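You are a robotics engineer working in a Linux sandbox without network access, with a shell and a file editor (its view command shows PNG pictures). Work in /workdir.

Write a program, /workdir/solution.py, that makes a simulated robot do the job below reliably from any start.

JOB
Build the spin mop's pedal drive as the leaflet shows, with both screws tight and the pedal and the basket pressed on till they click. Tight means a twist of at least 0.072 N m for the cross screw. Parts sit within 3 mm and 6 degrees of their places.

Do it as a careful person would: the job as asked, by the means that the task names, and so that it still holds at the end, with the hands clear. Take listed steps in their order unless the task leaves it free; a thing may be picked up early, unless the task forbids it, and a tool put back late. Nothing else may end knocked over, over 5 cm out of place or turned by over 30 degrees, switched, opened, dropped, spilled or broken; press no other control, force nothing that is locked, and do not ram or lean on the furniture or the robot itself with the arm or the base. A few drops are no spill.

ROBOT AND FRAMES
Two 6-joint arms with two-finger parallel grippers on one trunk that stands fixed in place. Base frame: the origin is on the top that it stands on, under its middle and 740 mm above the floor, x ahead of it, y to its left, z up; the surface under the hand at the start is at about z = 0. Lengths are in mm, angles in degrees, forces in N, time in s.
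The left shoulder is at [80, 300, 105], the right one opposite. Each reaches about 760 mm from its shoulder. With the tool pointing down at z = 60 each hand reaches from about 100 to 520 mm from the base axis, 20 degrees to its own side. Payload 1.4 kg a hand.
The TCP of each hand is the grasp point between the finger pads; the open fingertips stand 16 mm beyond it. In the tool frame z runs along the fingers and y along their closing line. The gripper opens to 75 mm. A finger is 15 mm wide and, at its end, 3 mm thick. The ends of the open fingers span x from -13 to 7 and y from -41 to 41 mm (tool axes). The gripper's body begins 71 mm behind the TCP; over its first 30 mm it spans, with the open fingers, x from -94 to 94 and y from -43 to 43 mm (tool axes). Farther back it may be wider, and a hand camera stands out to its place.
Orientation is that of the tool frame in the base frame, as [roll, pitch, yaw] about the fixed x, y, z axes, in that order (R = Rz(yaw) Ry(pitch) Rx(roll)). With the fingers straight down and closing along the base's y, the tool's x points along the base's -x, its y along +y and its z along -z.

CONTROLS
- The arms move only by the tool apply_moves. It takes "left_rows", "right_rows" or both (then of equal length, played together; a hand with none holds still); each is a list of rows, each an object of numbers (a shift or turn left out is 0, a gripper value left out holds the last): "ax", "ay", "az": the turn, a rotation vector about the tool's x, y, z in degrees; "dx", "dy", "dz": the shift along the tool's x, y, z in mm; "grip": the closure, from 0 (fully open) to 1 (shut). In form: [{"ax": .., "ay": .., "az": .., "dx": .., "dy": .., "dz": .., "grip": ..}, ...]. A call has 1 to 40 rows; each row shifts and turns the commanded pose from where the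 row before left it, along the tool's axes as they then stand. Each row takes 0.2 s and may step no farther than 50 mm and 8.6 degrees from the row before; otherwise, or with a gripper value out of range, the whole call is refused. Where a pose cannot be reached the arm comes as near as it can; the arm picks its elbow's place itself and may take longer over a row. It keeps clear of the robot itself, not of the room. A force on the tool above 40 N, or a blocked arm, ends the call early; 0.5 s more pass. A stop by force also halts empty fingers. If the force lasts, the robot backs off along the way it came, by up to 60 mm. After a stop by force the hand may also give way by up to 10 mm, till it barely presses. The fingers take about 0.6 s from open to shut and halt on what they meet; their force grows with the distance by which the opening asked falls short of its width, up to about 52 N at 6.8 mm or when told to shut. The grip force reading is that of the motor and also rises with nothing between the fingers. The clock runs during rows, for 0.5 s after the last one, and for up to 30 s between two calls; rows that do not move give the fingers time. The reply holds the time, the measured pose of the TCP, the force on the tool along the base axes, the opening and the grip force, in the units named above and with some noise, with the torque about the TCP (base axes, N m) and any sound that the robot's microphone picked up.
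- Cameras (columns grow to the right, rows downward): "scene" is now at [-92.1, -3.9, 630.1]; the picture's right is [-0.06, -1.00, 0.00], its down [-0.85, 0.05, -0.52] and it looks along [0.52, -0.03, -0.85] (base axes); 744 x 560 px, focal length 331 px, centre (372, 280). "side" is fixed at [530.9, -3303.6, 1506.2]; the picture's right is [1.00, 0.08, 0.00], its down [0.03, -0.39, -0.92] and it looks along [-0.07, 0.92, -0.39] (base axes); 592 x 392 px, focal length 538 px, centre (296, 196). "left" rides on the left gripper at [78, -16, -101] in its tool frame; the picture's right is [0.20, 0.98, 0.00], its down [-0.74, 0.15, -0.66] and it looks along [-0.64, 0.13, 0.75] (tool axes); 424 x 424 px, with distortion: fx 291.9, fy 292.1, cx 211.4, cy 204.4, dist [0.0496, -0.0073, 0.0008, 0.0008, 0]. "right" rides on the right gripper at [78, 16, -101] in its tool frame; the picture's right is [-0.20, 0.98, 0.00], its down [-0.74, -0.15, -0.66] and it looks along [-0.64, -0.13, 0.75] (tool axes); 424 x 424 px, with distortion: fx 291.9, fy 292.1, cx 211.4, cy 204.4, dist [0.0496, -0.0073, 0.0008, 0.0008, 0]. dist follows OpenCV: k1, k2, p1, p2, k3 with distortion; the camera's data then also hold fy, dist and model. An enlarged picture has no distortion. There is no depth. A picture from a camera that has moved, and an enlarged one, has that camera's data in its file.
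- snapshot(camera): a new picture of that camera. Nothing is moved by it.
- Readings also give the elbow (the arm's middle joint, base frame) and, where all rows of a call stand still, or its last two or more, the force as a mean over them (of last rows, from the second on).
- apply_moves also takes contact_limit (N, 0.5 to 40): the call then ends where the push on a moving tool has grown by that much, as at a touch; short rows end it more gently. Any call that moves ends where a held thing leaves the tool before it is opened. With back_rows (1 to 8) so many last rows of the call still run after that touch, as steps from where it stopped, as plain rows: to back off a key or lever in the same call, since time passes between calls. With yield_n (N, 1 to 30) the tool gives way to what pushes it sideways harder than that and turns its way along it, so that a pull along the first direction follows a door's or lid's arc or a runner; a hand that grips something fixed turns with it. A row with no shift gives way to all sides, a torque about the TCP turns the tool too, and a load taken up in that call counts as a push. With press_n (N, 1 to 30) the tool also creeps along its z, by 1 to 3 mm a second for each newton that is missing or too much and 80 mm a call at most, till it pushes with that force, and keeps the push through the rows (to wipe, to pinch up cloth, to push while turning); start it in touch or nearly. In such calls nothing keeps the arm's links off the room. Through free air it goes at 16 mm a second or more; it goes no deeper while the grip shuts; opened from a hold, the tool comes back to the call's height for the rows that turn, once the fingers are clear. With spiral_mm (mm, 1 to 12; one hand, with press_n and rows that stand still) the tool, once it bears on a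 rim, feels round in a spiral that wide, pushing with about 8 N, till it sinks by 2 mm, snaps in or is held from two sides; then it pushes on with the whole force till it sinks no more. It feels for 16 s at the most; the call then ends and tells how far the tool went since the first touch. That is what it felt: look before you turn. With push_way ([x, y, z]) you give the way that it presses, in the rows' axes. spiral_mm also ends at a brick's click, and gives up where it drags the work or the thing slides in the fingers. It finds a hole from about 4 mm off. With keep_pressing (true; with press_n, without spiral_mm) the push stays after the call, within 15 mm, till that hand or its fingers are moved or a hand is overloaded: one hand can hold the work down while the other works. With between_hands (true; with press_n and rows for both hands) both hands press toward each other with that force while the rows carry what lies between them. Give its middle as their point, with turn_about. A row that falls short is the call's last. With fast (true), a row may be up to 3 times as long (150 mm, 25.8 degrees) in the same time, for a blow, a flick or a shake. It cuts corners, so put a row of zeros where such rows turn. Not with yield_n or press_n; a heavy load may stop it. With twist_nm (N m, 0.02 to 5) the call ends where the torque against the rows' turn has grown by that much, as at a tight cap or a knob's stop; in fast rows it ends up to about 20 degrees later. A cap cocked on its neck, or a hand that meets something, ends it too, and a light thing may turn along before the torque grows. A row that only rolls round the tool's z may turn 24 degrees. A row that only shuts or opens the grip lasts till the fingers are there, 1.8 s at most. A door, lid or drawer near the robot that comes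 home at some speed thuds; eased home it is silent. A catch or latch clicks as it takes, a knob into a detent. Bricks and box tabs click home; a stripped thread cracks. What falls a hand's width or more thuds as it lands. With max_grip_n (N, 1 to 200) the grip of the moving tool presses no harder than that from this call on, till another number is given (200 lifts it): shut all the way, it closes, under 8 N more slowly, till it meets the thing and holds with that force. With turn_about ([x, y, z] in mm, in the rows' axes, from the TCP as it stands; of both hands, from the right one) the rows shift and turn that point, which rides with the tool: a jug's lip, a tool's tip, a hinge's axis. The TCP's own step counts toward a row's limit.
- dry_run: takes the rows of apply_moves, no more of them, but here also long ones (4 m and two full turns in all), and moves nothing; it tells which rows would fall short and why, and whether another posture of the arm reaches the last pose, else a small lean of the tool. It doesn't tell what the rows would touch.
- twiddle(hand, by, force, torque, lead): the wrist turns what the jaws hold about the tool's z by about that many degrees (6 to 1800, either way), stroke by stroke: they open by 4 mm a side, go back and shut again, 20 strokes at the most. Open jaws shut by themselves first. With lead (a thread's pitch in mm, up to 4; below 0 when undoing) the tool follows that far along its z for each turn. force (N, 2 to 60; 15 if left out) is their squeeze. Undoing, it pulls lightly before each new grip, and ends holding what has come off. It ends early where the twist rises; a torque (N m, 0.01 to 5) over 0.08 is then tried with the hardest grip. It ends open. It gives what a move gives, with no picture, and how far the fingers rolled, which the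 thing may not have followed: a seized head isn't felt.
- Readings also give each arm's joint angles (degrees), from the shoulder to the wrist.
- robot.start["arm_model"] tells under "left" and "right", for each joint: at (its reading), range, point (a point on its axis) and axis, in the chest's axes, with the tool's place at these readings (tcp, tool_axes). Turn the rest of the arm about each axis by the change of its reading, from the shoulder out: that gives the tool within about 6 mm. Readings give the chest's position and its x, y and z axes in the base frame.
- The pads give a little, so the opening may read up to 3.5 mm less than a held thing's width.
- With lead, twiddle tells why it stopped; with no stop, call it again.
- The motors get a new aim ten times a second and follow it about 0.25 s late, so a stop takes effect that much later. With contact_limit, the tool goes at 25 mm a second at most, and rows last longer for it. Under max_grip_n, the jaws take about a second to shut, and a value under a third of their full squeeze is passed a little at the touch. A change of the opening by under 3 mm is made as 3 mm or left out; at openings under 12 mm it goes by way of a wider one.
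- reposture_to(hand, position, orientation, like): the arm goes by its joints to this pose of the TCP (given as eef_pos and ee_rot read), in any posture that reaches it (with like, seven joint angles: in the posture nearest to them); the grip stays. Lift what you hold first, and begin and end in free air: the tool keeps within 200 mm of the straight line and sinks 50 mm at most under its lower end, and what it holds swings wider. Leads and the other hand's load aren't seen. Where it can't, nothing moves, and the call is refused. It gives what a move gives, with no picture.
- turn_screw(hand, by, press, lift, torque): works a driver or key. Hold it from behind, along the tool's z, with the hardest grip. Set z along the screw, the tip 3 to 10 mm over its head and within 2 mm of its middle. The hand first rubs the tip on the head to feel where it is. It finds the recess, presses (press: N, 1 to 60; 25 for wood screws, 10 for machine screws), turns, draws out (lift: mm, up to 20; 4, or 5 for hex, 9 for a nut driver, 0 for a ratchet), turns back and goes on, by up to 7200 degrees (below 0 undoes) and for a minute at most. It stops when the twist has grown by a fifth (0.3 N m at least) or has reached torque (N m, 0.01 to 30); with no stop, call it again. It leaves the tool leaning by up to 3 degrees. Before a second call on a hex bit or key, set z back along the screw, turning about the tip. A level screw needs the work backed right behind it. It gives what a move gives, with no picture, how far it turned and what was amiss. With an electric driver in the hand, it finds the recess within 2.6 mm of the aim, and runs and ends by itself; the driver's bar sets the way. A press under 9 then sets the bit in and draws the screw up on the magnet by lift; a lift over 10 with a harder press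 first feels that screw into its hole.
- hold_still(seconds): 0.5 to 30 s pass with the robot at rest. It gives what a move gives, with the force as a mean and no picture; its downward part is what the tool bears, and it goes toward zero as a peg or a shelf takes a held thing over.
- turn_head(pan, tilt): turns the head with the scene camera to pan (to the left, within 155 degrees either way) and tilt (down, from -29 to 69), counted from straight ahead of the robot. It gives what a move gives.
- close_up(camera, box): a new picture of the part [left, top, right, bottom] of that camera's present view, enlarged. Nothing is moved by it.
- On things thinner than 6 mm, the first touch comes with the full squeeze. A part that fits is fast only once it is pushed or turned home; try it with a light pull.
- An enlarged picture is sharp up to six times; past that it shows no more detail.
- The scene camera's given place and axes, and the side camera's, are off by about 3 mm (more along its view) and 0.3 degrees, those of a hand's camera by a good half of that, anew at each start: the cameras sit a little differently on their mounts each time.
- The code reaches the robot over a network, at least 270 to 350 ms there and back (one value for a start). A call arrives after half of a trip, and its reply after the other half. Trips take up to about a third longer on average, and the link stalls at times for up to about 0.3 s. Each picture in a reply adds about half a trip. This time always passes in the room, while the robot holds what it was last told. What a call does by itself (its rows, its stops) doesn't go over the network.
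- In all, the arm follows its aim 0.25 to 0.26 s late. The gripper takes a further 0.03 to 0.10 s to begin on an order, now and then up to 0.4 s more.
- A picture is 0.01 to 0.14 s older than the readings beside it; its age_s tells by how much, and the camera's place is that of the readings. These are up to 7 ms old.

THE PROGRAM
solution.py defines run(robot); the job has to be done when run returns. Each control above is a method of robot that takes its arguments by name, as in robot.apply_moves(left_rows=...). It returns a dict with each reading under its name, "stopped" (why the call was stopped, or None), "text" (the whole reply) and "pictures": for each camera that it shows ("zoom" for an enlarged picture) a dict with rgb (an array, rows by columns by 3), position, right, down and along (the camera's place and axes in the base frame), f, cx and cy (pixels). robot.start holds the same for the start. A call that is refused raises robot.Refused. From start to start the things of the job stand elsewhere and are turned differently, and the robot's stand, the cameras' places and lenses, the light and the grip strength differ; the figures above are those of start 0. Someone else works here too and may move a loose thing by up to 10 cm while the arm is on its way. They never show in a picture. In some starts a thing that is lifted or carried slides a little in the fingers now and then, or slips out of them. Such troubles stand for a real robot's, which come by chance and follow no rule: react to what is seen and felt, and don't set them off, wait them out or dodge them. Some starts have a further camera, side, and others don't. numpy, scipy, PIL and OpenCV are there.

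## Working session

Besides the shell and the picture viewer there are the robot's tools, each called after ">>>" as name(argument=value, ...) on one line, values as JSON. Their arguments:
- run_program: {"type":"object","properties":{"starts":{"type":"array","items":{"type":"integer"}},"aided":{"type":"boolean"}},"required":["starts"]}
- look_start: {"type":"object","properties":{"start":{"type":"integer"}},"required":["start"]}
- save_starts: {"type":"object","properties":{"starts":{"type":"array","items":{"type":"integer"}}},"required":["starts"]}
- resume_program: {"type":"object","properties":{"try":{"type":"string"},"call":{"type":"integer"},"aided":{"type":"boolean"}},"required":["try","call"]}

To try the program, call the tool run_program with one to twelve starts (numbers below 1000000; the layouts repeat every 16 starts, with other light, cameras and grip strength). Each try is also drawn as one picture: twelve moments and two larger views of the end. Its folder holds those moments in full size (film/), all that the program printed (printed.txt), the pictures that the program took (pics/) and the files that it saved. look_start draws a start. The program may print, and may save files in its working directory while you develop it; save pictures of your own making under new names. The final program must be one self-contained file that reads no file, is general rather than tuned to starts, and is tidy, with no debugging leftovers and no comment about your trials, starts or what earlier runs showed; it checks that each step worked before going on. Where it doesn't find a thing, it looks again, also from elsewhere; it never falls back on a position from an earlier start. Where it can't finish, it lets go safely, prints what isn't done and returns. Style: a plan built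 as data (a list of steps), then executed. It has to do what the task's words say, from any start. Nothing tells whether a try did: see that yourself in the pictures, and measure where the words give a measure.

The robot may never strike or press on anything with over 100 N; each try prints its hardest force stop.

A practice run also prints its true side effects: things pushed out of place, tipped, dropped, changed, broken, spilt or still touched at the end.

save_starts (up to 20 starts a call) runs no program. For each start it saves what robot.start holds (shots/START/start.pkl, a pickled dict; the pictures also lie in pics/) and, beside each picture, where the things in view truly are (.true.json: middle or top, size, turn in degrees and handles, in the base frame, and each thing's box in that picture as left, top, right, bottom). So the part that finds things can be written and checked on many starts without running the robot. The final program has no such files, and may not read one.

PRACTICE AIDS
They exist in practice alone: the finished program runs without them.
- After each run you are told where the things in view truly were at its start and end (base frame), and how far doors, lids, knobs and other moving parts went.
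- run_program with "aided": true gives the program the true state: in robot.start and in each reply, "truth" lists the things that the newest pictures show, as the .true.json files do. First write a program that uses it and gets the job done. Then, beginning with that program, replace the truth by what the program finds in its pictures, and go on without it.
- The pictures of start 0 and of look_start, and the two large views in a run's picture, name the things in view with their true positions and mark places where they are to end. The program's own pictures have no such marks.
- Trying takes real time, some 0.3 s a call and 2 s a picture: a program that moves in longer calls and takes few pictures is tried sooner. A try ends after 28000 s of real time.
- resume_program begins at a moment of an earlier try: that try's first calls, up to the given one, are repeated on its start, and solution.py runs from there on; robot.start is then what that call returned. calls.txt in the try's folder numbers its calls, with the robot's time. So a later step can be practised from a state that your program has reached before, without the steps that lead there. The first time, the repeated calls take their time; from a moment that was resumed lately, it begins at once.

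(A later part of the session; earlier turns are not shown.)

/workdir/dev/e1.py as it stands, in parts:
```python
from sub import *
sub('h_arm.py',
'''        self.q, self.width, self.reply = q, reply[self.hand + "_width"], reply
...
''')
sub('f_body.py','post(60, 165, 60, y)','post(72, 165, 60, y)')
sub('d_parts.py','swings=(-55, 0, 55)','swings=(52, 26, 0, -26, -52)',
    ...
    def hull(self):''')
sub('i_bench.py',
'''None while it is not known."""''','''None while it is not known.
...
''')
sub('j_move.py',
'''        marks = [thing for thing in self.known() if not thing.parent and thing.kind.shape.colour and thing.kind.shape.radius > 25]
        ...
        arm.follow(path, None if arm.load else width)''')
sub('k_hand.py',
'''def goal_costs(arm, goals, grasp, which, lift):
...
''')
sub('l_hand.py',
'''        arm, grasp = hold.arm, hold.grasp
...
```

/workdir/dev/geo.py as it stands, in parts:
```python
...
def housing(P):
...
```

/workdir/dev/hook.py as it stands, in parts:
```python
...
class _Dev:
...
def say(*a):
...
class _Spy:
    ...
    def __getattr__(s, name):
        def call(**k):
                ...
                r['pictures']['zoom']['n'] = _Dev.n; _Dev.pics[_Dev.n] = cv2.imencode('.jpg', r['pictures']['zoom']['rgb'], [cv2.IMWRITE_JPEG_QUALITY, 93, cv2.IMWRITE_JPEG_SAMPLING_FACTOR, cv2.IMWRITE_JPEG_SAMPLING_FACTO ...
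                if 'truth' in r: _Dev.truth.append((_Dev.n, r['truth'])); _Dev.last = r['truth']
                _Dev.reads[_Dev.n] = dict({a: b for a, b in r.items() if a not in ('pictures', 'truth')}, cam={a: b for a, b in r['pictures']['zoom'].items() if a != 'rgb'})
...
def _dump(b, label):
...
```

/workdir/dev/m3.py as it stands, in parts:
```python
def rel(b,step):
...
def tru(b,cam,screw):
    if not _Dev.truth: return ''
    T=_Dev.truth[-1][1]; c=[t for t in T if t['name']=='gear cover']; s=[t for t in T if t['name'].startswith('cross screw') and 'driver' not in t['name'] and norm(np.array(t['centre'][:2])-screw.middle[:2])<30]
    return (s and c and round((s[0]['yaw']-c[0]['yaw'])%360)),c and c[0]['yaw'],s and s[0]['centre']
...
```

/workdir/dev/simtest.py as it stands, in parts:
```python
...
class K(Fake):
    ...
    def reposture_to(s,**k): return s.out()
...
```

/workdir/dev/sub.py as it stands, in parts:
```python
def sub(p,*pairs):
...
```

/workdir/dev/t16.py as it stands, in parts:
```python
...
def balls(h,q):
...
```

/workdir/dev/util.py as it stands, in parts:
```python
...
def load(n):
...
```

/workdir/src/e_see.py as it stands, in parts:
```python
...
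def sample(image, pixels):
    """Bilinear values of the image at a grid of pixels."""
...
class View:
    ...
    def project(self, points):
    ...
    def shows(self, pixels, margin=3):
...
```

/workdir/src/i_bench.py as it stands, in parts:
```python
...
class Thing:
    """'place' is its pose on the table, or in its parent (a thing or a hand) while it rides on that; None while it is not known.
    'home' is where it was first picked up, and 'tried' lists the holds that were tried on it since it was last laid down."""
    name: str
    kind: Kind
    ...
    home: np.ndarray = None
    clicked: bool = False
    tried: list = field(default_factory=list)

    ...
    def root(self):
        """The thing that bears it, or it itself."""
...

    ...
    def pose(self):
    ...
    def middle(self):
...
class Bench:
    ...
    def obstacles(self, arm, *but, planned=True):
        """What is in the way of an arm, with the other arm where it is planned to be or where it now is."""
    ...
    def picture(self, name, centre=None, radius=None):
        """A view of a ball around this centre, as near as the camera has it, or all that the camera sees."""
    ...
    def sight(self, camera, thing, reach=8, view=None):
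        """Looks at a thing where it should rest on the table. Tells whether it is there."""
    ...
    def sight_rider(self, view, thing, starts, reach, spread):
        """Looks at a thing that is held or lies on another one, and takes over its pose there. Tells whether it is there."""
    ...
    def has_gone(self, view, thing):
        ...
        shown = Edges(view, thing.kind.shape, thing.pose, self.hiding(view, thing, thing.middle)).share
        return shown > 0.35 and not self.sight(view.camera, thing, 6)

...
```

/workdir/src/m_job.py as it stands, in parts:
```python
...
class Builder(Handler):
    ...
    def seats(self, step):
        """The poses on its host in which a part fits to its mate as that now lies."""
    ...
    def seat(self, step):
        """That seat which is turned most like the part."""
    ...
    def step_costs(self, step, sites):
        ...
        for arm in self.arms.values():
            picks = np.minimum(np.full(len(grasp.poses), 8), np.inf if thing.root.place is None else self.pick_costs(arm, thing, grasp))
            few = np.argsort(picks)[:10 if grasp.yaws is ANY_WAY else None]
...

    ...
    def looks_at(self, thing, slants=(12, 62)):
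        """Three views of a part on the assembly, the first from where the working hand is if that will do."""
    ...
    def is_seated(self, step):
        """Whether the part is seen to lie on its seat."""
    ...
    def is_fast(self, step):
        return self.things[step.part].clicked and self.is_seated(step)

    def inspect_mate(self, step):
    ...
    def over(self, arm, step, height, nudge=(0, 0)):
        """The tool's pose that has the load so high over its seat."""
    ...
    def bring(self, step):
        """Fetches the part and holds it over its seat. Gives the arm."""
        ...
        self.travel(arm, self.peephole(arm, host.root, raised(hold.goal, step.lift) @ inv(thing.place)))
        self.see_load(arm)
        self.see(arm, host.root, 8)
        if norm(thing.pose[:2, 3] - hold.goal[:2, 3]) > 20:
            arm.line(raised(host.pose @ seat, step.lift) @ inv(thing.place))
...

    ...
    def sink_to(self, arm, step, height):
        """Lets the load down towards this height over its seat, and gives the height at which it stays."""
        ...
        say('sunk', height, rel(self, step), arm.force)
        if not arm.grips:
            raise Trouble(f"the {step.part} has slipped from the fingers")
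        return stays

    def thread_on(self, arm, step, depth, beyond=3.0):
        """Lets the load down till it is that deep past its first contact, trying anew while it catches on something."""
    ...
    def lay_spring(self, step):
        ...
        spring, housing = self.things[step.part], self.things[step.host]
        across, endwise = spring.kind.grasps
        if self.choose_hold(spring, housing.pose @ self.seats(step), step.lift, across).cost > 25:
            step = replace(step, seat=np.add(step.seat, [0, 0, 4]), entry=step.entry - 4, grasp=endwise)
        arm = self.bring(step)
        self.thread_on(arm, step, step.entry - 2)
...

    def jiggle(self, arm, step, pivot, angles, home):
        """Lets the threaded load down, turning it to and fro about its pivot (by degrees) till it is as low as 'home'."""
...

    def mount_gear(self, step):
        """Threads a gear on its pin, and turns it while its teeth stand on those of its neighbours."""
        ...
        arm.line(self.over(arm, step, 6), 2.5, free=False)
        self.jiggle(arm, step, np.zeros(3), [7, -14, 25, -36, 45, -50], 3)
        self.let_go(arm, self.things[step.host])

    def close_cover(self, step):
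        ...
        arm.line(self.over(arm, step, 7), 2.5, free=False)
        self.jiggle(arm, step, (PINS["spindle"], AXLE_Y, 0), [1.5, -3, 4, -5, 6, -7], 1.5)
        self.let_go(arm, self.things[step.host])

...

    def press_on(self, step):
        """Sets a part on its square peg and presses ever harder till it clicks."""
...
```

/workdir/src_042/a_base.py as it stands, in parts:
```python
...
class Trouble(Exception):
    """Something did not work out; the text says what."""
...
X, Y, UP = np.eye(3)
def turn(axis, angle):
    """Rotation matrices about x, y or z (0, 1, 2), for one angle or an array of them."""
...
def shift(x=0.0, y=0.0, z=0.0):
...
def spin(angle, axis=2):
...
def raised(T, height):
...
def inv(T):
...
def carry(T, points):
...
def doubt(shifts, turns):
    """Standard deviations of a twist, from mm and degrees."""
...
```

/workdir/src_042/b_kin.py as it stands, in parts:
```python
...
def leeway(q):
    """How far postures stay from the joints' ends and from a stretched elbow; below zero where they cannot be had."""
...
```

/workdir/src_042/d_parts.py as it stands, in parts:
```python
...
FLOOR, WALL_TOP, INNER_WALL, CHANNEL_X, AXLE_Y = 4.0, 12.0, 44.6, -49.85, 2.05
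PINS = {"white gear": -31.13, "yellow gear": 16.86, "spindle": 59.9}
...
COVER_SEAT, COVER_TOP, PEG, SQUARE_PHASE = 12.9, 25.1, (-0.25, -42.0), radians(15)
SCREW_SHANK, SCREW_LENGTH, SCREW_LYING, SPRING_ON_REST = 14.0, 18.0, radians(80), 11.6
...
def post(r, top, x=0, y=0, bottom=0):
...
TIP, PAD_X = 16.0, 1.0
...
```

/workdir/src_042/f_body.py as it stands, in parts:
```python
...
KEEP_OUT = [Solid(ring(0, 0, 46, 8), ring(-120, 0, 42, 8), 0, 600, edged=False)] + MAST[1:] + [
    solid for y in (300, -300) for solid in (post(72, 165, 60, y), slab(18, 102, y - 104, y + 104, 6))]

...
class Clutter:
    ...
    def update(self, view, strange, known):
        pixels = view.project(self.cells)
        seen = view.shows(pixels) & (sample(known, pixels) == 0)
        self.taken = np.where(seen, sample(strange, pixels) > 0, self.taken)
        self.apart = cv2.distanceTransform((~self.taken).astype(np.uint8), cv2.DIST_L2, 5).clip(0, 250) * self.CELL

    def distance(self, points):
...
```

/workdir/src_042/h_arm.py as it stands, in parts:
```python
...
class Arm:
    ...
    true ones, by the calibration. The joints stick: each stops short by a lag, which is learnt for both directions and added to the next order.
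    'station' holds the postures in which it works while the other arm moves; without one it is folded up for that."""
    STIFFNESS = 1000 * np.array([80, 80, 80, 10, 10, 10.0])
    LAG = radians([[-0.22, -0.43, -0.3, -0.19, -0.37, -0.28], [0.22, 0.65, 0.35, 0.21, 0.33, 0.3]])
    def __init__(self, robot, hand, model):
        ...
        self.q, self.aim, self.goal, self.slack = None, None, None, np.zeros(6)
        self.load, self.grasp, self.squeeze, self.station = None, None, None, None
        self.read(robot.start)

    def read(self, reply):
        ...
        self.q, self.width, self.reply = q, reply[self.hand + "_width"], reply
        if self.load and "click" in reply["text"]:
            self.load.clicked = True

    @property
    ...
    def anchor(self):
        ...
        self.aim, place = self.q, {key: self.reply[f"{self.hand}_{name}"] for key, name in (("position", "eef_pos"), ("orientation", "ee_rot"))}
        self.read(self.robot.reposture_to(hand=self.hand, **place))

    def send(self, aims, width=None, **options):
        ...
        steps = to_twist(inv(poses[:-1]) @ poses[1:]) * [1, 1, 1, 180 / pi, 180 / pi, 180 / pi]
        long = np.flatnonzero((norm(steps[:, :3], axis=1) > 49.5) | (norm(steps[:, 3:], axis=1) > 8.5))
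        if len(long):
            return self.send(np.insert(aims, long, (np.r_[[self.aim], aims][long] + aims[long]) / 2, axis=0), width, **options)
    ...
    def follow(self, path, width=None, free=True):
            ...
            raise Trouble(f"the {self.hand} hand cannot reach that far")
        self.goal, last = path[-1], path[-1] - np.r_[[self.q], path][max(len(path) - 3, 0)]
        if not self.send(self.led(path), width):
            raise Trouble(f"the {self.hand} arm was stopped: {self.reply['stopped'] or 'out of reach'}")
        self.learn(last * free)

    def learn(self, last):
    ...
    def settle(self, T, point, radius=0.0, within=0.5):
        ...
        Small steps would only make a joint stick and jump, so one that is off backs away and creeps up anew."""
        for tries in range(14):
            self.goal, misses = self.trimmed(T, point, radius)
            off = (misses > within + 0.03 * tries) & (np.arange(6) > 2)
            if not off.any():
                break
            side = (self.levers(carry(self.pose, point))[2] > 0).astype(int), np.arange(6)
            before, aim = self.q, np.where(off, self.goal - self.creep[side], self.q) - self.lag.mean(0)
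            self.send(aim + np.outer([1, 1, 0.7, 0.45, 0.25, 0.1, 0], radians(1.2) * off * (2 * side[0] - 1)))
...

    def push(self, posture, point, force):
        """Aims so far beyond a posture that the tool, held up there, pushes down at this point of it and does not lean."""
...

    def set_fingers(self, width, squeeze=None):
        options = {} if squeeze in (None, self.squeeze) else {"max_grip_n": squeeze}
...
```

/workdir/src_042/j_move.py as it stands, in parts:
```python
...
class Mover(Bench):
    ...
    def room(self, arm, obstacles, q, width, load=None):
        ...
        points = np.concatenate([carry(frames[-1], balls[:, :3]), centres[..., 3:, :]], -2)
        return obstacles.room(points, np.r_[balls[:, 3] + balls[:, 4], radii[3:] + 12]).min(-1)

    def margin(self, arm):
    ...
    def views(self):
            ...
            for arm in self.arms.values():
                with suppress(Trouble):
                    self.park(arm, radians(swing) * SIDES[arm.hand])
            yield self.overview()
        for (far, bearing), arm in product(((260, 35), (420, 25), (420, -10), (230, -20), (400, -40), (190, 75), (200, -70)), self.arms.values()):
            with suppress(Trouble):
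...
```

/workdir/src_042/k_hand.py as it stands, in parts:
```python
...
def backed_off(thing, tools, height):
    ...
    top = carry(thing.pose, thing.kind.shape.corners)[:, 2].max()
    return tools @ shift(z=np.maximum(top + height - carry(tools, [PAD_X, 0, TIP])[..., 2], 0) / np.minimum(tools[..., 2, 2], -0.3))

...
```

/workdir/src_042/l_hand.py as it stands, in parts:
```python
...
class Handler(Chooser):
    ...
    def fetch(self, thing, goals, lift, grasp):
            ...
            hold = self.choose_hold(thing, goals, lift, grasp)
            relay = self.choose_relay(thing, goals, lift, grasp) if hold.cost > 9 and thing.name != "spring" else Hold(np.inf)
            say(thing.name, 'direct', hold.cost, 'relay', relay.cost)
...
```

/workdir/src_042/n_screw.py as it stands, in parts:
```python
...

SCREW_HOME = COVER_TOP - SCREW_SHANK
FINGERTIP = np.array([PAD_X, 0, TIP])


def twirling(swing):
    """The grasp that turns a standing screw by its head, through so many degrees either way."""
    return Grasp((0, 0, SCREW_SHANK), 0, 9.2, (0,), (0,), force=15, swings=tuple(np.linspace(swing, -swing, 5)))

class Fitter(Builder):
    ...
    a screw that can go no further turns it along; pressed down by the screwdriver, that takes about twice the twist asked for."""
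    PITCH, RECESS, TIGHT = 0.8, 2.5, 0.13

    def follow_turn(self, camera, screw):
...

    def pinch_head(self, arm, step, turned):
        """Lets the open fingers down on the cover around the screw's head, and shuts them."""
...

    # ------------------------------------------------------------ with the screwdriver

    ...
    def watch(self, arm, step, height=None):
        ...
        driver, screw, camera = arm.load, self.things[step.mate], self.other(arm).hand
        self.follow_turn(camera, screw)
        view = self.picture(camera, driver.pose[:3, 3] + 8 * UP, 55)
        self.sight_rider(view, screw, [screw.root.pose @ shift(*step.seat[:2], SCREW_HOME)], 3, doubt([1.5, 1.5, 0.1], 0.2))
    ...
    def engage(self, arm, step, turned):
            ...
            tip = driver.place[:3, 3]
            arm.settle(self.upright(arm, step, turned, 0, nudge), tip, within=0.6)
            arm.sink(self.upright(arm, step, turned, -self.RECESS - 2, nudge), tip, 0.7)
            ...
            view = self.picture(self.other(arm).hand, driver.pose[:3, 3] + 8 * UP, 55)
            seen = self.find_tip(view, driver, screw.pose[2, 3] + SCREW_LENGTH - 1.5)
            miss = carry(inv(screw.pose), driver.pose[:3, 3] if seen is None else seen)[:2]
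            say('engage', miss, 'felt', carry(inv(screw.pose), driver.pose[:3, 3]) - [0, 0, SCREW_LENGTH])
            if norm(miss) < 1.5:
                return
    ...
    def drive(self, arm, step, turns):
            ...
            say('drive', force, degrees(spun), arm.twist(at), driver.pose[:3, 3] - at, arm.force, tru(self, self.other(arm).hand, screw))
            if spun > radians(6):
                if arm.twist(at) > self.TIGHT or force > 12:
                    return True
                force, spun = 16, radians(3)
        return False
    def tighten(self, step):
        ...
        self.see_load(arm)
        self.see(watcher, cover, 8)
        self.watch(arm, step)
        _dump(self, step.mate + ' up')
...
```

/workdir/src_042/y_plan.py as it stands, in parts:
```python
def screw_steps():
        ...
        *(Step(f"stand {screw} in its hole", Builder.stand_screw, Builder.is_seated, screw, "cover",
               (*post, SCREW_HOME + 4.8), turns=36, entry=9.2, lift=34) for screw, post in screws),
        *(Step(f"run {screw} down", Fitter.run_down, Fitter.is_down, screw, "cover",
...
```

```bash
cd /workdir/dev && grep -n "TROUBLE\|reply" ../runs/042_start19/log.txt | cut -c1-330 | head -20; sed -n 1,113p ../src/a_base.py | grep -n "^def \|^class \|^import\|^from\|^[A-Z]"; sed -n 113,216p ../src/d_parts.py
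```

```text
189:[349 666s] TROUBLE the housing is not where it was seen
259:[480 949s]   reply apply_moves {'stopped': "stopped in row 5 (right hand): the arm was blocked (arm near the robot's body); the commanded pose is now the measured one", 'stopped in row 5 (right hand)': "the arm was blocked (arm near the robot's body); the commanded pose is now the measured one"}
260:[480 949s] TROUBLE the right arm was stopped: stopped in row 5 (right hand): the arm was blocked (arm near the robot's body); the commanded pose is now the measured one
285:    raise Trouble(f"the {self.hand} arm was stopped: {self.reply['stopped'] or 'out of reach'}")
3:Things are found by fitting their edges in the pictures. The same fits calibrate the arms as the work goes on.
4:Lengths are in mm and angles in radians, unless a name or a comment says otherwise.
6:from contextlib import suppress
7:from dataclasses import dataclass, field, replace
8:from functools import cached_property
9:from itertools import count, islice, product
11:import cv2
12:import numpy as np
13:from numpy import cos, degrees, pi, radians, sin
14:from numpy.linalg import norm
15:from scipy.ndimage import gaussian_filter1d
16:from scipy.spatial.transform import Rotation
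19:class Trouble(Exception):
25:X, Y, UP = np.eye(3)
28:def turn(axis, angle):
38:def pose(rot=np.eye(3), at=(0, 0, 0)):
44:def shift(x=0.0, y=0.0, z=0.0):
48:def spin(angle, axis=2):
52:def flat(x, y, yaw):
56:def raised(T, height):
60:def inv(T):
65:def carry(T, points):
70:def unit(v):
74:def wrap(angle, period=2 * pi):
78:def yaw_of(T):
82:def lean_of(T):
86:def levelled(T):
90:def from_twist(x):
95:def to_twist(T):
99:def blend(A, B, share):
103:def adjoint(T):
109:def doubt(shifts, turns):
def post(r, top, x=0, y=0, bottom=0):
    return cone(x, y, 1.04 * r, 1.04 * r, bottom, top, 8, edged=False)


TIP, PAD_X = 16.0, 1.0
ANY_WAY, EITHER_WAY, ACROSS = tuple(range(0, 360, 15)), (0, 180), (90, 270)


@dataclass(eq=False)
class Grasp:
    """Where a thing is pinched, in its own frame; how far below that the fingertips may go; its width there; the turns
    of the closing line from its y, the tilts about that line and the leans about its y; the force; and the turns about
    its z through which it is to be swung at its goal. The angles are in degrees."""
    centre: tuple
    depth: float
    width: float
    yaws: tuple
    tilts: tuple = (0, 8, -8, 16, -16, 24, -24, 32, -32, -40, -47)
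    leans: tuple = (0,)
    force: float = 30
    swings: tuple = (0,)

    @cached_property
    def poses(self):
        """The tool's poses in the thing's frame."""
        lean, yaw, tilt = radians(list(product(self.leans, self.yaws, self.tilts))).T
        depth = (self.depth - 5 * np.abs(sin(tilt))) / cos(tilt)
        return pose(turn(1, lean) @ turn(2, yaw) @ turn(1, tilt) @ DOWN, self.centre) @ shift(-PAD_X, 0, depth - TIP)


class HeadGrasp(Grasp):
    """A lying screw's head, pinched by the very ends of the fingers. Its tilts are to the sides."""

    @cached_property
    def poses(self):
        lean, yaw, tilt = radians(list(product(self.leans, self.yaws, self.tilts))).T
        skew, slant = wrap(yaw, pi), np.clip((lean + SCREW_LYING) / 0.35, -1, 1)
        turned = turn(1, -SCREW_LYING) @ turn(2, skew) @ turn(0, tilt) @ turn(1, lean + SCREW_LYING) @ turn(2, yaw - skew) @ DOWN
        return pose(turned, self.centre) @ shift(slant * cos(yaw) - 1.5, 0, 3.2 - 0.3 * np.abs(slant) - 6 * np.abs(tilt) - TIP)


@dataclass
class Kind:
    """A thing's shape, the turn after which it looks the same, the rough solids that the hands keep clear of,
    its grasps (all but the first only serve to move it about the table), how it lies on the table, into how many
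    turns that look nearly alike its period falls, and the merit that a fit must have for it to count as found."""
    shape: Shape
    period: float
    blocks: list
    grasps: list = ()
    lie: np.ndarray = field(default_factory=lambda: np.eye(4))
    twins: int = 1
    least: float = 0.72

    def resting(self, T):
        """The pose near T in which it lies on the table."""
        return levelled(T @ inv(self.lie)) @ self.lie

    @cached_property
    def hull(self):
        """Points all over the rough solids."""
        return np.concatenate([np.r_[s.corners, (s.corners + np.roll(s.corners, 1, 0)) / 2] for s in self.blocks])

    @cached_property
    def footprint(self):
        """Points all over the ground that it takes as it lies."""
        corners = carry(self.lie, self.hull)
        grid = np.mgrid[-120:121:12.0, -120:121:12.0, 0:1].reshape(3, -1).T
        under = carry(inv(self.lie), grid)
        below = np.any([solid.hides(under, np.tile(self.lie[2, :3], (len(under), 1))) for solid in self.blocks], axis=0)
        return np.r_[under[below], self.hull[cv2.convexHull(corners[:, :2].astype(np.float32), returnPoints=False)[:, 0]]]


def kinds():
    housing, cover, rest, block = housing_shape(), cover_shape(), rest_shape(), block_shape()
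    handle = Grasp((0, 0, 163), 11.5, 32.2, EITHER_WAY, leans=(-85.6,), force=200)
    head = HeadGrasp((0, 0, 15.5), 0, 9.2, EITHER_WAY, (0,), (-38, -42, -46, -54, -63, -72, -80), force=45)
    return {
        "housing": Kind(housing, 2 * pi, housing.solids[:11] + [post(6, 35.1, *at) for at in POSTS]
                        + [post(2.7, 31.5, x, AXLE_Y) for x in PINS.values()],
                        [Grasp((PINS["yellow gear"], AXLE_Y, 21), 7, 5.4, ANY_WAY, force=52)]),
        "cover": Kind(cover, 2 * pi, cover.solids[:2] + [post(14, 37, PINS["spindle"], AXLE_Y)],
                      [Grasp((-4, 2, 30.5), 4.2, 15, EITHER_WAY, force=40), Grasp((PINS["spindle"], AXLE_Y, 32), 5.7, 28, ANY_WAY, force=52)]),
        "basket": Kind(basket_shape(), pi / 2, [cone(0, 0, 50, 65, 0, 62, 8, edged=False)],
                       [Grasp((0, 0, 18), 6, 15.4, EITHER_WAY + ACROSS, (-8, -14, -20, -26), force=52)]),
        "white gear": Kind(white_shape(), pi / 14, [post(37.4, 20), post(8.1, 29)], [Grasp((0, 0, 25), 3.8, 16.2, ANY_WAY)]),
        "yellow gear": Kind(yellow_shape(), pi, [post(29.9, 10), post(14.9, 21.1), post(8.1, 29)],
                            [Grasp((0, 0, 25.5), 3.4, 16.2, ANY_WAY)], twins=11),
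        "spindle": Kind(spindle_shape(), pi / 2, [post(17.3, 10), post(6.4, 64)], [Grasp((0, 0, 39), 8, 12.8, ANY_WAY)], twins=3),
        "bar": Kind(bar_shape(), 2 * pi, [slab(-8.5, 8.2, -57, 57, 9.6), post(5, 18.3, *PEG)], [Grasp((-0.13, -15, 7), 2.7, 16.7, ACROSS)]),
        "pedal": Kind(pedal_shape(), pi, [slab(-25, 25, -16, 16, 16)],
                      [Grasp((0, 0, 11.5), 7.5, 31.8, EITHER_WAY, force=52), Grasp((0, 0, 11.5), 7.5, 50, ACROSS)]),
        "rest": Kind(rest, pi, rest.solids),
        "block": Kind(block, pi, block.solids),
        "screwdriver": Kind(driver_shape(), 2 * pi, [slab(-15, 15, -17, 17, 205, 102), slab(-3, 3, -5, 5, 102)],
                            [replace(handle, yaws=(0,), swings=(52, 26, 0, -26, -52)), handle], shift(-102, 0, 3) @ spin(radians(85.6), 1), least=0.58),
        "spring": Kind(spring_shape(), pi, [slab(-6, 6, -14.5, 14.5, 6, -6)],
                       [Grasp((0, 0, 0), 2.6, 11.7, ACROSS, force=15), Grasp((0, 0, 1.5), 3.5, 29, EITHER_WAY, force=8)], shift(z=5.85)),
        "screw": Kind(screw_shape(), 2 * pi, [post(4.6, SCREW_LENGTH)],
                      [head, replace(head, yaws=(0, 25, -25, 180, 205, 155), tilts=(0, 12, -12), leans=tuple(range(-120, -39, 10)))],
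                      shift(z=3.6) @ spin(SCREW_LYING, 1) @ shift(z=-9)),
        "leaflet": Kind(leaflet_shape(), 2 * pi, [Solid(rect(-215, 215, -99, 97), rect(-215, 215, 38, 97), 0, 270, edged=False),
                                                  slab(-2000, 2000, 105, 500, 2000)]),
    }
```

```bash
cd /workdir/dev && cat > ed1.py <<'E'
from sub import *
sub('h_arm.py',
'''    'station' holds the postures in which it works while the other arm moves; without one it is folded up for that."""''',
'''    'station' holds the postures in which it works while the other arm moves; without one it is folded up for that.
    'banned' lists the postures at which the robot has stopped it, and 'pressed' is the thing whose click it listens for."""''',
'''        self.load, self.grasp, self.squeeze, self.station = None, None, None, None
''','''        self.load, self.grasp, self.squeeze, self.station, self.pressed, self.banned = None, None, None, None, None, []
''',
'''        if self.load and "click" in reply["text"]:
            self.load.clicked = True
''','''        if self.pressed and any(sound in str(reply.get("heard")) for sound in ("snap", "click")):
            self.pressed.fast = True
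''',
'''        self.read(self.robot.reposture_to(hand=self.hand, **place))
''','''        with suppress(self.robot.Refused):
            self.read(self.robot.reposture_to(hand=self.hand, **place))
''',
'''        long = np.flatnonzero((norm(steps[:, :3], axis=1) > 49.5) | (norm(steps[:, 3:], axis=1) > 8.5))
''','''        long = np.flatnonzero(np.maximum(norm(steps[:, :3], axis=1) / 49.5, norm(steps[:, 3:], axis=1) / 8.5) > (3 if "fast" in options else 1))
''',
'''        self.goal, last = path[-1], path[-1] - np.r_[[self.q], path][max(len(path) - 3, 0)]
        if not self.send(self.led(path), width):
            raise Trouble(f"the {self.hand} arm was stopped: {self.reply['stopped'] or 'out of reach'}")
        self.learn(last * free)
''','''        self.goal, whole = path[-1], np.r_[[self.q], path]
        if not self.send(self.led(path), width):
            self.give_way(whole)
        self.learn((path[-1] - whole[max(len(path) - 3, 0)]) * free)

    def give_way(self, path):
        """Reports a stop on this path. Where the robot has kept the arm off its body, that first goes back a little."""
        why = self.reply["stopped"] or "out of reach"
        if "robot's body" in why:
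            self.banned.append(self.q)
            self.send(path[np.argmin(norm(path - self.q, axis=1))::-1][:7])
        raise Trouble(f"the {self.hand} arm was stopped: {why}")
''',
'''        for tries in range(14):
            self.goal, misses = self.trimmed(T, point, radius)
            off = (misses > within + 0.03 * tries) & (np.arange(6) > 2)
''','''        upper_arm = self.q[:3]
        for tries in range(9):
            self.goal, misses = self.trimmed(T, point, radius)
            off = (misses > within + 0.07 * tries) & (np.arange(6) > 2)
''',
'''np.where(off, self.goal - self.creep[side], self.q) - self.lag.mean(0)''','''np.r_[upper_arm, (self.goal - off * self.creep[side])[3:]] - self.lag.mean(0)''',
'''    def push(self, posture, point, force):''','''    def swoop(self, path, T, width):
        """Opens the fingers, hurries along a path and lets the tool down by the shoulder, to bear lightly on what it meets at the pose T."""
        drop = np.linspace(self.lifted(T, 11), self.joints_for(T) + radians(1.1) * np.eye(6)[1], 5)
        path = np.r_[path, [(path[-1] + drop[0]) / 2, drop[0]]]
        if leeway(np.r_[path, drop]).min() < 0:
            raise Trouble(f"the {self.hand} hand cannot reach that far")
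        if not self.send(np.r_[[self.aim] * 2, self.led(path), drop[1:] - self.lag.mean(0)], width, fast=True):
            self.give_way(path)

    def push(self, posture, point, force):''')
sub('j_move.py',
'''        return obstacles.room(points, np.r_[balls[:, 3] + balls[:, 4], radii[3:] + 12]).min(-1)
''','''        room = obstacles.room(points, np.r_[balls[:, 3] + balls[:, 4], radii[3:] + 12]).min(-1)
        return np.min([room] + [60 * norm(q - posture, axis=-1) - 25 for posture in arm.banned], axis=0)
''',
'((260, 35), (420, 25), (420, -10), (230, -20), (400, -40), (190, 75), (200, -70))','((190, 75), (260, 35), (420, 25), (420, -10), (230, -20), (400, -40), (200, -70))')
sub('i_bench.py',
'''since it was last laid down."""''','''since it was last laid down.
    'wound' is how far it has been screwed in, and 'fast' tells whether it was heard or felt to go home."""''',
'    clicked: bool = False\n','    wound: float = 0.0\n    fast: bool = False\n',
'return shown > 0.35 and not self.sight(view.camera, thing, 6)','return view.is_near(thing.middle) and shown > 0.35 and not self.sight(view.camera, thing, 6)')
sub('f_body.py',
'''        pixels = view.project(self.cells)
        seen = view.shows(pixels) & (sample(known, pixels) == 0)
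        self.taken = np.where(seen, sample(strange, pixels) > 0, self.taken)
''','''        pixels = view.project(self.cells)
        seen = view.shows(pixels) & view.is_near(self.cells)
        explained = cv2.dilate(sample(known, pixels) * seen, np.ones((5, 5), np.uint8)) > 0
        self.taken = np.where(seen, sample(strange, pixels) > 0, self.taken) & ~explained
''','post(72, 165, 60, y)','post(76, 165, 60, y)')
sub('l_hand.py','if hold.cost > 9 and thing.name != "spring" else','if hold.cost > thing.kind.patience else')
sub('d_parts.py','''turns that look nearly alike its period falls, and the merit that a fit must have for it to count as found."""''',
'''turns that look nearly alike its period falls, the merit that a fit must have for it to count as found, and how
    costly a hold may be before it is rather laid down on the way."""''',
'    least: float = 0.72\n','    least: float = 0.72\n    patience: float = 9.0\n',
'force=8)], shift(z=5.85)),','force=8)],\n                       shift(z=5.85), patience=40),',
'TIP, PAD_X = 16.0, 1.0\n','TIP, PAD_X = 16.0, 1.0\nFINGERTIP = np.array([PAD_X, 0, TIP])\n')
sub('k_hand.py','[PAD_X, 0, TIP]','FINGERTIP')
sub('m_job.py',
'picks = np.minimum(np.full(len(grasp.poses), 8), np.inf if thing.root.place is None else self.pick_costs(arm, thing, grasp))',
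'''picks = np.full(len(grasp.poses), np.inf) if thing.root.place is None else self.pick_costs(arm, thing, grasp)
            picks = np.minimum(picks, thing.kind.patience - 1)''',
'''        return self.things[step.part].clicked and self.is_seated(step)
''','''        return self.things[step.part].fast and self.things[step.part].parent is self.things[step.host]
''',
'''        across, endwise = spring.kind.grasps
        if self.choose_hold(spring, housing.pose @ self.seats(step), step.lift, across).cost > 25:
            step = replace(step, seat=np.add(step.seat, [0, 0, 4]), entry=step.entry - 4, grasp=endwise)
''','''        across, endwise = (self.choose_hold(spring, housing.pose @ self.seats(step), step.lift, grasp) for grasp in spring.kind.grasps)
        if across.cost > 25 and endwise.cost < spring.kind.patience:
            step = replace(step, seat=np.add(step.seat, [0, 0, 4]), entry=step.entry - 4, grasp=spring.kind.grasps[1])
''',
'self.jiggle(arm, step, np.zeros(3), [7, -14, 25, -36, 45, -50], 3)','self.jiggle(arm, step, {6.5: [7, -14, 25, -36, 45, -50], 3: [2, -4, 4]})',
'self.jiggle(arm, step, (PINS["spindle"], AXLE_Y, 0), [1.5, -3, 4, -5, 6, -7], 1.5)','self.jiggle(arm, step, {1.5: [1.5, -3, 4, -5, 6, -7]}, (PINS["spindle"], AXLE_Y, 0))')
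between('m_job.py','    def jiggle(','    def mount_gear','''    def jiggle(self, arm, step, turns, pivot=(0, 0, 0)):
        """Lets the threaded load down, turning it to and fro about its pivot where it sticks, and gives the height at which it stays.
        'turns' has for some heights the angles, in degrees, that are tried while it is above them."""
        height = self.sink_to(arm, step, -3)
        for level, angle in [(level, angle) for level, angles in turns.items() for angle in radians(angles)]:
            if height > level:
                about = pose(at=carry(arm.load.pose, pivot))
                arm.line(raised(about @ spin(angle) @ inv(about) @ arm.pose, -2.5), 12, free=False)
                height = self.sink_to(arm, step, -3)
        return height

''')
between('m_job.py','    def press_on(',None,'''    def press_on_top(self, arm, thing):
        """Presses on the middle of a thing with the fingertips, ever harder till it clicks."""
        corner = FINGERTIP + 5 * X * np.clip(-10 * arm.pose[2, 0], -1, 1)
        tool = inv(thing.pose) @ pose(arm.pose[:3, :3], carry(thing.pose, HUB_TOPS[thing.name] * UP)) @ pose(at=-corner)
        arm.set_fingers(7)
        self.see(arm, thing.root, 4)
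        arm.hover(thing.pose @ tool, 7)
        arm.settle(thing.pose @ tool, corner, within=0.9)
        say('on top', arm.sink(raised(thing.pose @ tool, -5), corner, 1.0) - 5)
        posture = arm.q
        for force in range(16, 37, 5):
            if not thing.fast:
                arm.push(posture, corner, force)
                say('press on top', force, carry(inv(thing.pose) @ arm.pose, corner), arm.force, thing.fast)
        arm.relax()
        arm.rise(8)
        arm.line(backed_off(thing, arm.pose, 25), 6)

    def press_on(self, step):
        """Sets a part on its square peg and presses ever harder till it clicks, first in the grip and then from above."""
        thing, host = self.things[step.part], self.things[step.host]
        if not thing.fast:
            arm = self.bring(step)
            self.thread_on(arm, step, 2)
            arm.pressed = thing
            _dump(self, step.part + ' on')
            if self.jiggle(arm, step, {5: [5, -10, 16, -22, 29, -36]}) > 5:
                raise Trouble(f"the {step.part} does not slide on its peg")
            posture = arm.joints_for(self.over(arm, step, 1))
            for force in range(8, 25, 4):
                if not thing.fast:
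                    arm.push(posture, thing.place[:3, 3], force)
                    say('press', force, rel(self, step), arm.force, thing.fast)
        arm = thing.parent
        self.let_go(arm, host)
        thing.place = self.seat(step)
        if not thing.fast:
            self.press_on_top(arm, thing)
            thing.fast = thing.fast or self.is_seated(step)
''')
sub('n_screw.py','FINGERTIP = np.array([PAD_X, 0, TIP])\n','','force=15, swings','force=22, swings',
'SCREW_HOME = COVER_TOP - SCREW_SHANK\n','SCREW_HOME, SCREW_RUN = COVER_TOP - SCREW_SHANK, 4.8\n',
'''    PITCH, RECESS, TIGHT = 0.8, 2.5, 0.13
''','''    RECESS, TIGHT = 2.5, 0.13
    WHOLE_RUN, LONGEST_RUN = 6 * 2 * pi, 7.4 * 2 * pi
''',
'tip, within=0.6)','tip, within=0.9)','SCREW_LENGTH - 1.5)','SCREW_LENGTH - self.RECESS)','if norm(miss) < 1.5:','if norm(miss) < 3:',
'if spun > radians(6):','if spun > radians(4):','force, spun = 16, radians(3)','force, spun = 16, radians(1)',
'''        self.see_load(arm)
        self.see(watcher, cover, 8)
''','''        self.see(watcher, cover, 8)
''',
'''        self.follow_turn(camera, screw)
        view = self.picture(camera, driver.pose''','''        arm.check_grip()
        self.follow_turn(camera, screw)
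        view = self.picture(camera, driver.pose''')
between('n_screw.py','    def pinch_head(','    # ------------------------------------------------------------ with the screwdriver','''    def at_head(self, step, turned, offset):
        """The tool's poses that have the fingertips so turned, and so far from where the screw stands in the cover."""
        return pose(turned, carry(self.things[step.host].pose, [*step.seat[:2], COVER_TOP]) + offset) @ pose(at=-FINGERTIP)

    def off_head(self, arm, step, level):
        """How far the fingertips are from the screw, at this height over the cover."""
        return arm.pose[:3, 3] - self.at_head(step, arm.pose[:3, :3], level * UP)[:3, 3]

    def feel_cover(self, arm, step, turned):
        """Lets the open fingers down around the screw's head, with care. Gives the height at which they seem to meet the cover."""
        arm.hover(self.at_head(step, turned, 0), 13)
        self.follow_turn(arm.hand, self.things[step.part])
        arm.settle(self.at_head(step, turned, 0), FINGERTIP, within=1.2)
        return arm.sink(self.at_head(step, turned, -7 * UP), FINGERTIP, 0.9) - 7

    def twirl(self, arm, step, swing, berth):
        """Turns the pinched screw clockwise through one stroke, and draws it back towards its berth meanwhile.
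        Near the end it turns a little at a time, till the assembly turns along."""
        screw = self.things[step.part]
        angles = np.linspace(0, radians(2 * swing), int(np.ceil(swing / 4)) + 1)[1:]
        at = carry(arm.pose, FINGERTIP - 0.7 * X * (self.off_head(arm, step, 0) @ arm.pose[:3, 0]))
        ways = at + np.outer(angles / angles[-1], np.r_[np.clip(berth - screw.middle[:2], -3, 3), 0])
        path = arm.joints_for(pose(turn(2, -angles), ways) @ pose(at=-at) @ arm.pose)
        while len(path) and not screw.fast:
            rows = int(np.clip((self.WHOLE_RUN - screw.wound) / angles[0], 1, len(path)))
            screw.wound += rows * angles[0]
            screw.place = shift(*step.seat[:2], SCREW_HOME + SCREW_RUN * max(1 - screw.wound / self.WHOLE_RUN, 0))
            arm.follow(path[:rows], free=False)
            path = path[rows:]
            if screw.wound > self.WHOLE_RUN - angles[0]:
                screw.fast = self.follow_turn(arm.hand, screw) > radians(3.5) and rows == 1
                say('  creep', degrees(screw.wound), arm.twist(at), tru(self, arm.hand, screw))

    def run_down(self, step):
        """Turns a standing screw with the fingertips, stroke by stroke, till its head is at the cover."""
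        screw, cover = self.things[step.part], self.things[step.host]
        goals, berth = cover.kind.resting(cover.pose) @ self.seats(step), screw.middle[:2]
        hold = cheapest(self.best_hold(arm, screw, twirling(swing), np.array([1000 / swing]), goals, step.lift)
                        for arm in self.arms.values() for swing in (108, 102, 96, 84, 66, 45))
        if hold.arm is None:
            raise Trouble(f"no hand can turn {screw.name}")
        arm, swing = hold.arm, hold.grasp.swings[0]
        back = (hold.goal @ spin(radians(swing) * cos(np.linspace(pi, 0, 16)[1:])) @ hold.tool)[:, :3, :3]
        self.travel(arm, arm.joints_for(self.at_head(step, back[-1], step.lift * UP)), 20)
        self.see(arm, cover, 8)
        arm.grasp, misses, bias, level = hold.grasp, 0, np.zeros(3), self.feel_cover(arm, step, back[-1])
        while misses < 4:
            arm.set_fingers(0, arm.grasp.force)
            misses = 0 if arm.grips else misses + 1
            say('pinch', level, self.off_head(arm, step, level), arm.width, arm.force)
            if arm.grips:
                self.twirl(arm, step, swing, berth)
            if screw.fast or screw.wound > self.LONGEST_RUN:
                self.withdraw(arm, screw, self.GAP)
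                return self.see(arm, cover, 8)
            heights = level + np.minimum(7 + 4 * np.arange(len(back)), 15)
            arm.swoop(arm.joints_for(self.at_head(step, back, np.outer(heights, UP))), self.at_head(step, back[-1], level * UP - bias), 20)
            self.follow_turn(arm.hand, screw)
            miss = self.off_head(arm, step, level)
            say('stroke', degrees(screw.wound), 'miss', miss, 'bias', bias, arm.force, tru(self, arm.hand, screw))
            bias[:2] += 0.5 * np.clip(miss[:2], -4, 4)
            if misses or norm(miss[:2]) > 2.8 or miss[2] > 1.2 + 0.4 * (screw.place[2, 3] - SCREW_HOME):
                arm.rise(11)
                arm.refresh()
                level = self.feel_cover(arm, step, back[-1])
        raise Trouble(f"the fingers miss the head of {screw.name}")

    def is_down(self, step):
        """Whether the screw has taken the assembly along, or else its head is seen close over the cover."""
        screw, cover = self.things[step.part], self.things[step.host]
        for view in self.looks_at(screw, (35, 62)) if screw.wound > self.LONGEST_RUN and not screw.fast else ():
            if self.sight_rider(view, screw, cover.pose @ shift(*step.seat[:2], SCREW_HOME + np.array([0, 2, 4])), 3, doubt([0.3, 0.3, 2], 1)):
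                say('gap', screw.place[:3, 3] - [*step.seat[:2], SCREW_HOME])
                screw.fast, screw.wound = screw.place[2, 3] < SCREW_HOME + 1.2, self.WHOLE_RUN
                break
        return screw.fast

''')
sub('y_plan.py','SCREW_HOME + 4.8','SCREW_HOME + SCREW_RUN')
sub('h_arm.py','''    def set_fingers(''','''    def check_grip(self):
        if not self.grips:
            raise Trouble(f"the {self.load.name} has slipped from the fingers")

    def set_fingers(''')
sub('l_hand.py','''        if not arm.grips:
            raise Trouble(f"the {thing.name} has slipped from the fingers")
''','''        arm.check_grip()
''')
sub('m_job.py','''        if not arm.grips:
            raise Trouble(f"the {step.part} has slipped from the fingers")
''','''        arm.check_grip()
''')
sub('o_work.py','''                with suppress(Trouble):
                    arm.line(raised''','''                with suppress(Trouble, self.robot.Refused):
                    arm.line(raised''')
sub('dev/m3.py',"if not _Dev.truth: return ''","if not _Dev.last: return ''",'_Dev.truth[-1][1]','_Dev.last')
E
python ed1.py; sed -n 1,80p ../src/d_parts.py | grep -n -A12 "def pedal_shape\|def basket_shape\|def spindle_shape"; sed -n 1,10p ../src/d_parts.py; sed -n 1,110p ../src/e_see.py
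```

```text
59:def spindle_shape():
60-    top = spin(SQUARE_PHASE)
61-    return Shape(gear(12, 0, 9.9) + [
62-        cone(0, 0, 6.39, 6.39, 9.9, 46, 32), cone(0, 0, 6.39, 4.6, 46, 47, 32), box(-4.19, 4.19, -4.19, 4.19, 47, 62.5, frame=top),
63-        Solid(square(4.19), square(2.8), 62.5, 63.9, frame=top)], "red", 1.0)
64-
65-
66:def pedal_shape():
67-    inner, outer = bevelled(23.6, 14.5, 0.9), bevelled(25, 15.9, 1.5)
68-    ribs = [box(-21, 21, y - 1.27, y + 1.27, 13.8, 16) for y in 6.04 * (np.arange(4) - 1.5)]
69-    return Shape([Solid(inner, outer, 9.2, 10.6), Solid(outer, outer, 10.6, 12.4), Solid(outer, inner, 12.4, 13.8)] + ribs, "blue", 1.0)
70-
71-
72:def basket_shape():
73-    slope = np.tan(pi / 40)
74-    low, high = (np.array([[r - 2.4, (2.4 - r) * slope], [r, -r * slope], [r, r * slope], [r - 2.4, (r - 2.4) * slope]]) for r in (46.4, 61.9))
75-    wall = [Solid(low, high, 0, 62, edged=False, frame=spin(k * pi / 20)) for k in range(40)]
76-    rim = cone(0, 0, 46.4, 61.9, 0, 62, 60).edges + hole(0, 0, 62, 59.5, 60)
77-    return Shape(wall + [cone(0, 0, 46.4, 46.4, 0, 3, 40, edged=False), box(-7.7, 7.7, -7.7, 7.7, 3, 22.4)], "white", 2.0, rim)
78-
79-
80-def screw_shape():
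# ---------------------------------------------------------------- the things of the job
# Each has its origin in the middle of its underside, the spring in its very middle. The housing's tongue points along -y.

FLOOR, WALL_TOP, INNER_WALL, CHANNEL_X, AXLE_Y = 4.0, 12.0, 44.6, -49.85, 2.05
PINS = {"white gear": -31.13, "yellow gear": 16.86, "spindle": 59.9}
POSTS = [(-74.25, 34.1), (-74.25, -34.1)]
COVER_SEAT, COVER_TOP, PEG, SQUARE_PHASE = 12.9, 25.1, (-0.25, -42.0), radians(15)
SCREW_SHANK, SCREW_LENGTH, SCREW_LYING, SPRING_ON_REST = 14.0, 18.0, radians(80), 11.6
CARD = shift(y=-94) @ spin(radians(-27), 0)

# ---------------------------------------------------------------- pictures

def tint(colour, rgb):
    """How much white-balanced pixels (the table is 1, 1, 1) look like the colour, from 0 to 1."""
    r, g, b = rgb[..., 0], rgb[..., 1], rgb[..., 2]
    level = (r + g + b) / 3 + 0.05
    pale = np.clip((0.5 - (rgb.max(-1) - rgb.min(-1)) / level) / 0.2, 0, 1)
    if colour == "teal":
        value = (np.minimum(g, b + 0.1 * level) - r - 1.5 * np.maximum(0, b - g - 0.12 * level)) / level / 0.55
    elif colour == "yellow":
        value = (np.minimum(r, g / 0.8) - b) / level / 0.9 * np.clip((g / (r + 0.01) - 0.66) / 0.08, 0, 1)
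    elif colour == "wood":
        value = (r - b) / level / 0.55 * np.clip((g / (r + 0.01) - 0.48) / 0.08, 0, 1)
    elif colour == "red":
        value = (r - 1.35 * np.maximum(g, b)) / level / 0.7
    elif colour == "blue":
        value = (b - np.maximum(r, 1.15 * g)) / level / 0.45
    elif colour == "black":
        value = (0.85 - level) / 0.4 * pale
    elif colour == "handle":
        value = tint("red", rgb) + tint("black", rgb)
    else:
        value = (level - 0.85) / 0.6 * pale
    return np.clip(value, 0, 1)


def sample(image, pixels):
    """Bilinear values of the image at a grid of pixels."""
    grid = pixels.astype(np.float32)
    return cv2.remap(image, grid[..., 0], grid[..., 1], cv2.INTER_LINEAR, borderMode=cv2.BORDER_REPLICATE)


def blurred(image, sigma):
    return cv2.GaussianBlur(image, (0, 0), sigma)


def slopes(image):
    return [cv2.Sobel(image, cv2.CV_32F, 1 - k, k, scale=1 / 8) for k in (0, 1)]


def level_and_chroma(rgb):
    r, g, b = cv2.split(rgb)
    return (r + g + b) / 3, cv2.max(cv2.max(r, g), b) - cv2.min(cv2.min(r, g), b)


class View:
    """An undistorted picture with its lens; 'pose' is the best guess of where the camera stood."""

    def __init__(self, picture, where, white=None, covers=(), camera=None):
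        self.raw, self.camera = picture["rgb"], camera
        self.f, self.centre = float(picture["f"]), np.array([picture["cx"], picture["cy"]]) - 0.5
        self.size = np.array(self.raw.shape[1::-1])
        self.pose, self.covers = where, covers
        self.white = self.table_colour() if white is None else white
        self.rgb = self.raw.astype(np.float32) / self.white.astype(np.float32)
        self.tints, self.levels = {}, {}

    def table_colour(self):
        """The commonest grey that is not dark."""
        pixels = cv2.blur(self.raw, (5, 5))[::4, ::4].reshape(-1, 3).astype(float)
        grey = pixels[(np.ptp(pixels, axis=1) < 0.22 * pixels.mean(1)) & (pixels.mean(1) > 75)]
        return np.median(grey, axis=0) if len(grey) > 50 else np.full(3, 135.0)

    @cached_property
    def grain(self):
        """The slope that mere noise gives."""
        return float(np.median(norm(np.dstack(slopes(blurred(self.rgb[-560:, -744:], 0.9)))[::3, ::3], axis=2)))

    @cached_property
    def free(self):
        """The pixels that none of the covering outlines (the robot's own body) takes."""
        mask = np.ones(self.raw.shape[:2], np.uint8)
        for points in self.covers:
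            ahead = points[points[:, 2] > 10]
            if len(ahead) > 2:
                cv2.fillConvexPoly(mask, cv2.convexHull(self.pixel(ahead).clip(-2e4, 2e4).round().astype(np.int32)), 0)
        return mask

    @cached_property
    def speckle(self):
        """Small grey marks on grey ground, as bare metal makes them."""
        level, chroma = level_and_chroma(blurred(self.rgb, 0.7))
        grey = chroma < 0.3 * level + 0.03
        ground, chroma = level_and_chroma(cv2.medianBlur(self.raw, 31) / self.white.astype(np.float32))
        return np.clip(np.abs(level / (ground + 0.02) - 1) / 0.25 - 0.15, 0, 1) * (grey & (chroma < 0.25 * ground))

    @cached_property
    def strange(self):
        """The pixels that show neither the bare table nor a shadow on it."""
        level, chroma = level_and_chroma(blurred(self.rgb, 1.2))
        return cv2.morphologyEx(((chroma > 0.22 * level) | (level < 0.42)).astype(np.uint8), cv2.MORPH_OPEN, np.ones((3, 3)))

    def tinted(self, colour):
        if colour not in self.tints:
            self.tints = {colour: np.vstack([tint(colour, rows) for rows in np.array_split(blurred(self.rgb, 0.7), 8)])}
        return self.tints[colour]

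    def features(self, colour, scale):
        """At a reduced scale: the edges' direction (as a doubled angle) and the slope of the tint."""
        if (colour, scale) not in self.levels:
            small = cv2.resize(self.rgb, None, fx=scale, fy=scale, interpolation=cv2.INTER_AREA)
            gx, gy = slopes(blurred(small, 0.6))
            strength = (gx * gx + gy * gy).sum(2)
            layers = [layer.sum(2) / (strength + 0.04 ** 2) for layer in (gx * gx - gy * gy, 2 * gx * gy)]
            layers += [-3 * g for g in slopes(tint(colour, small))] if colour else [0 * strength] * 2
            free = cv2.resize(self.free, small.shape[1::-1], interpolation=cv2.INTER_NEAREST)
            self.levels[colour, scale] = blurred(np.dstack(layers) * free[..., None], 0.7)
        return self.levels[colour, scale]

    def pixel(self, local):
```

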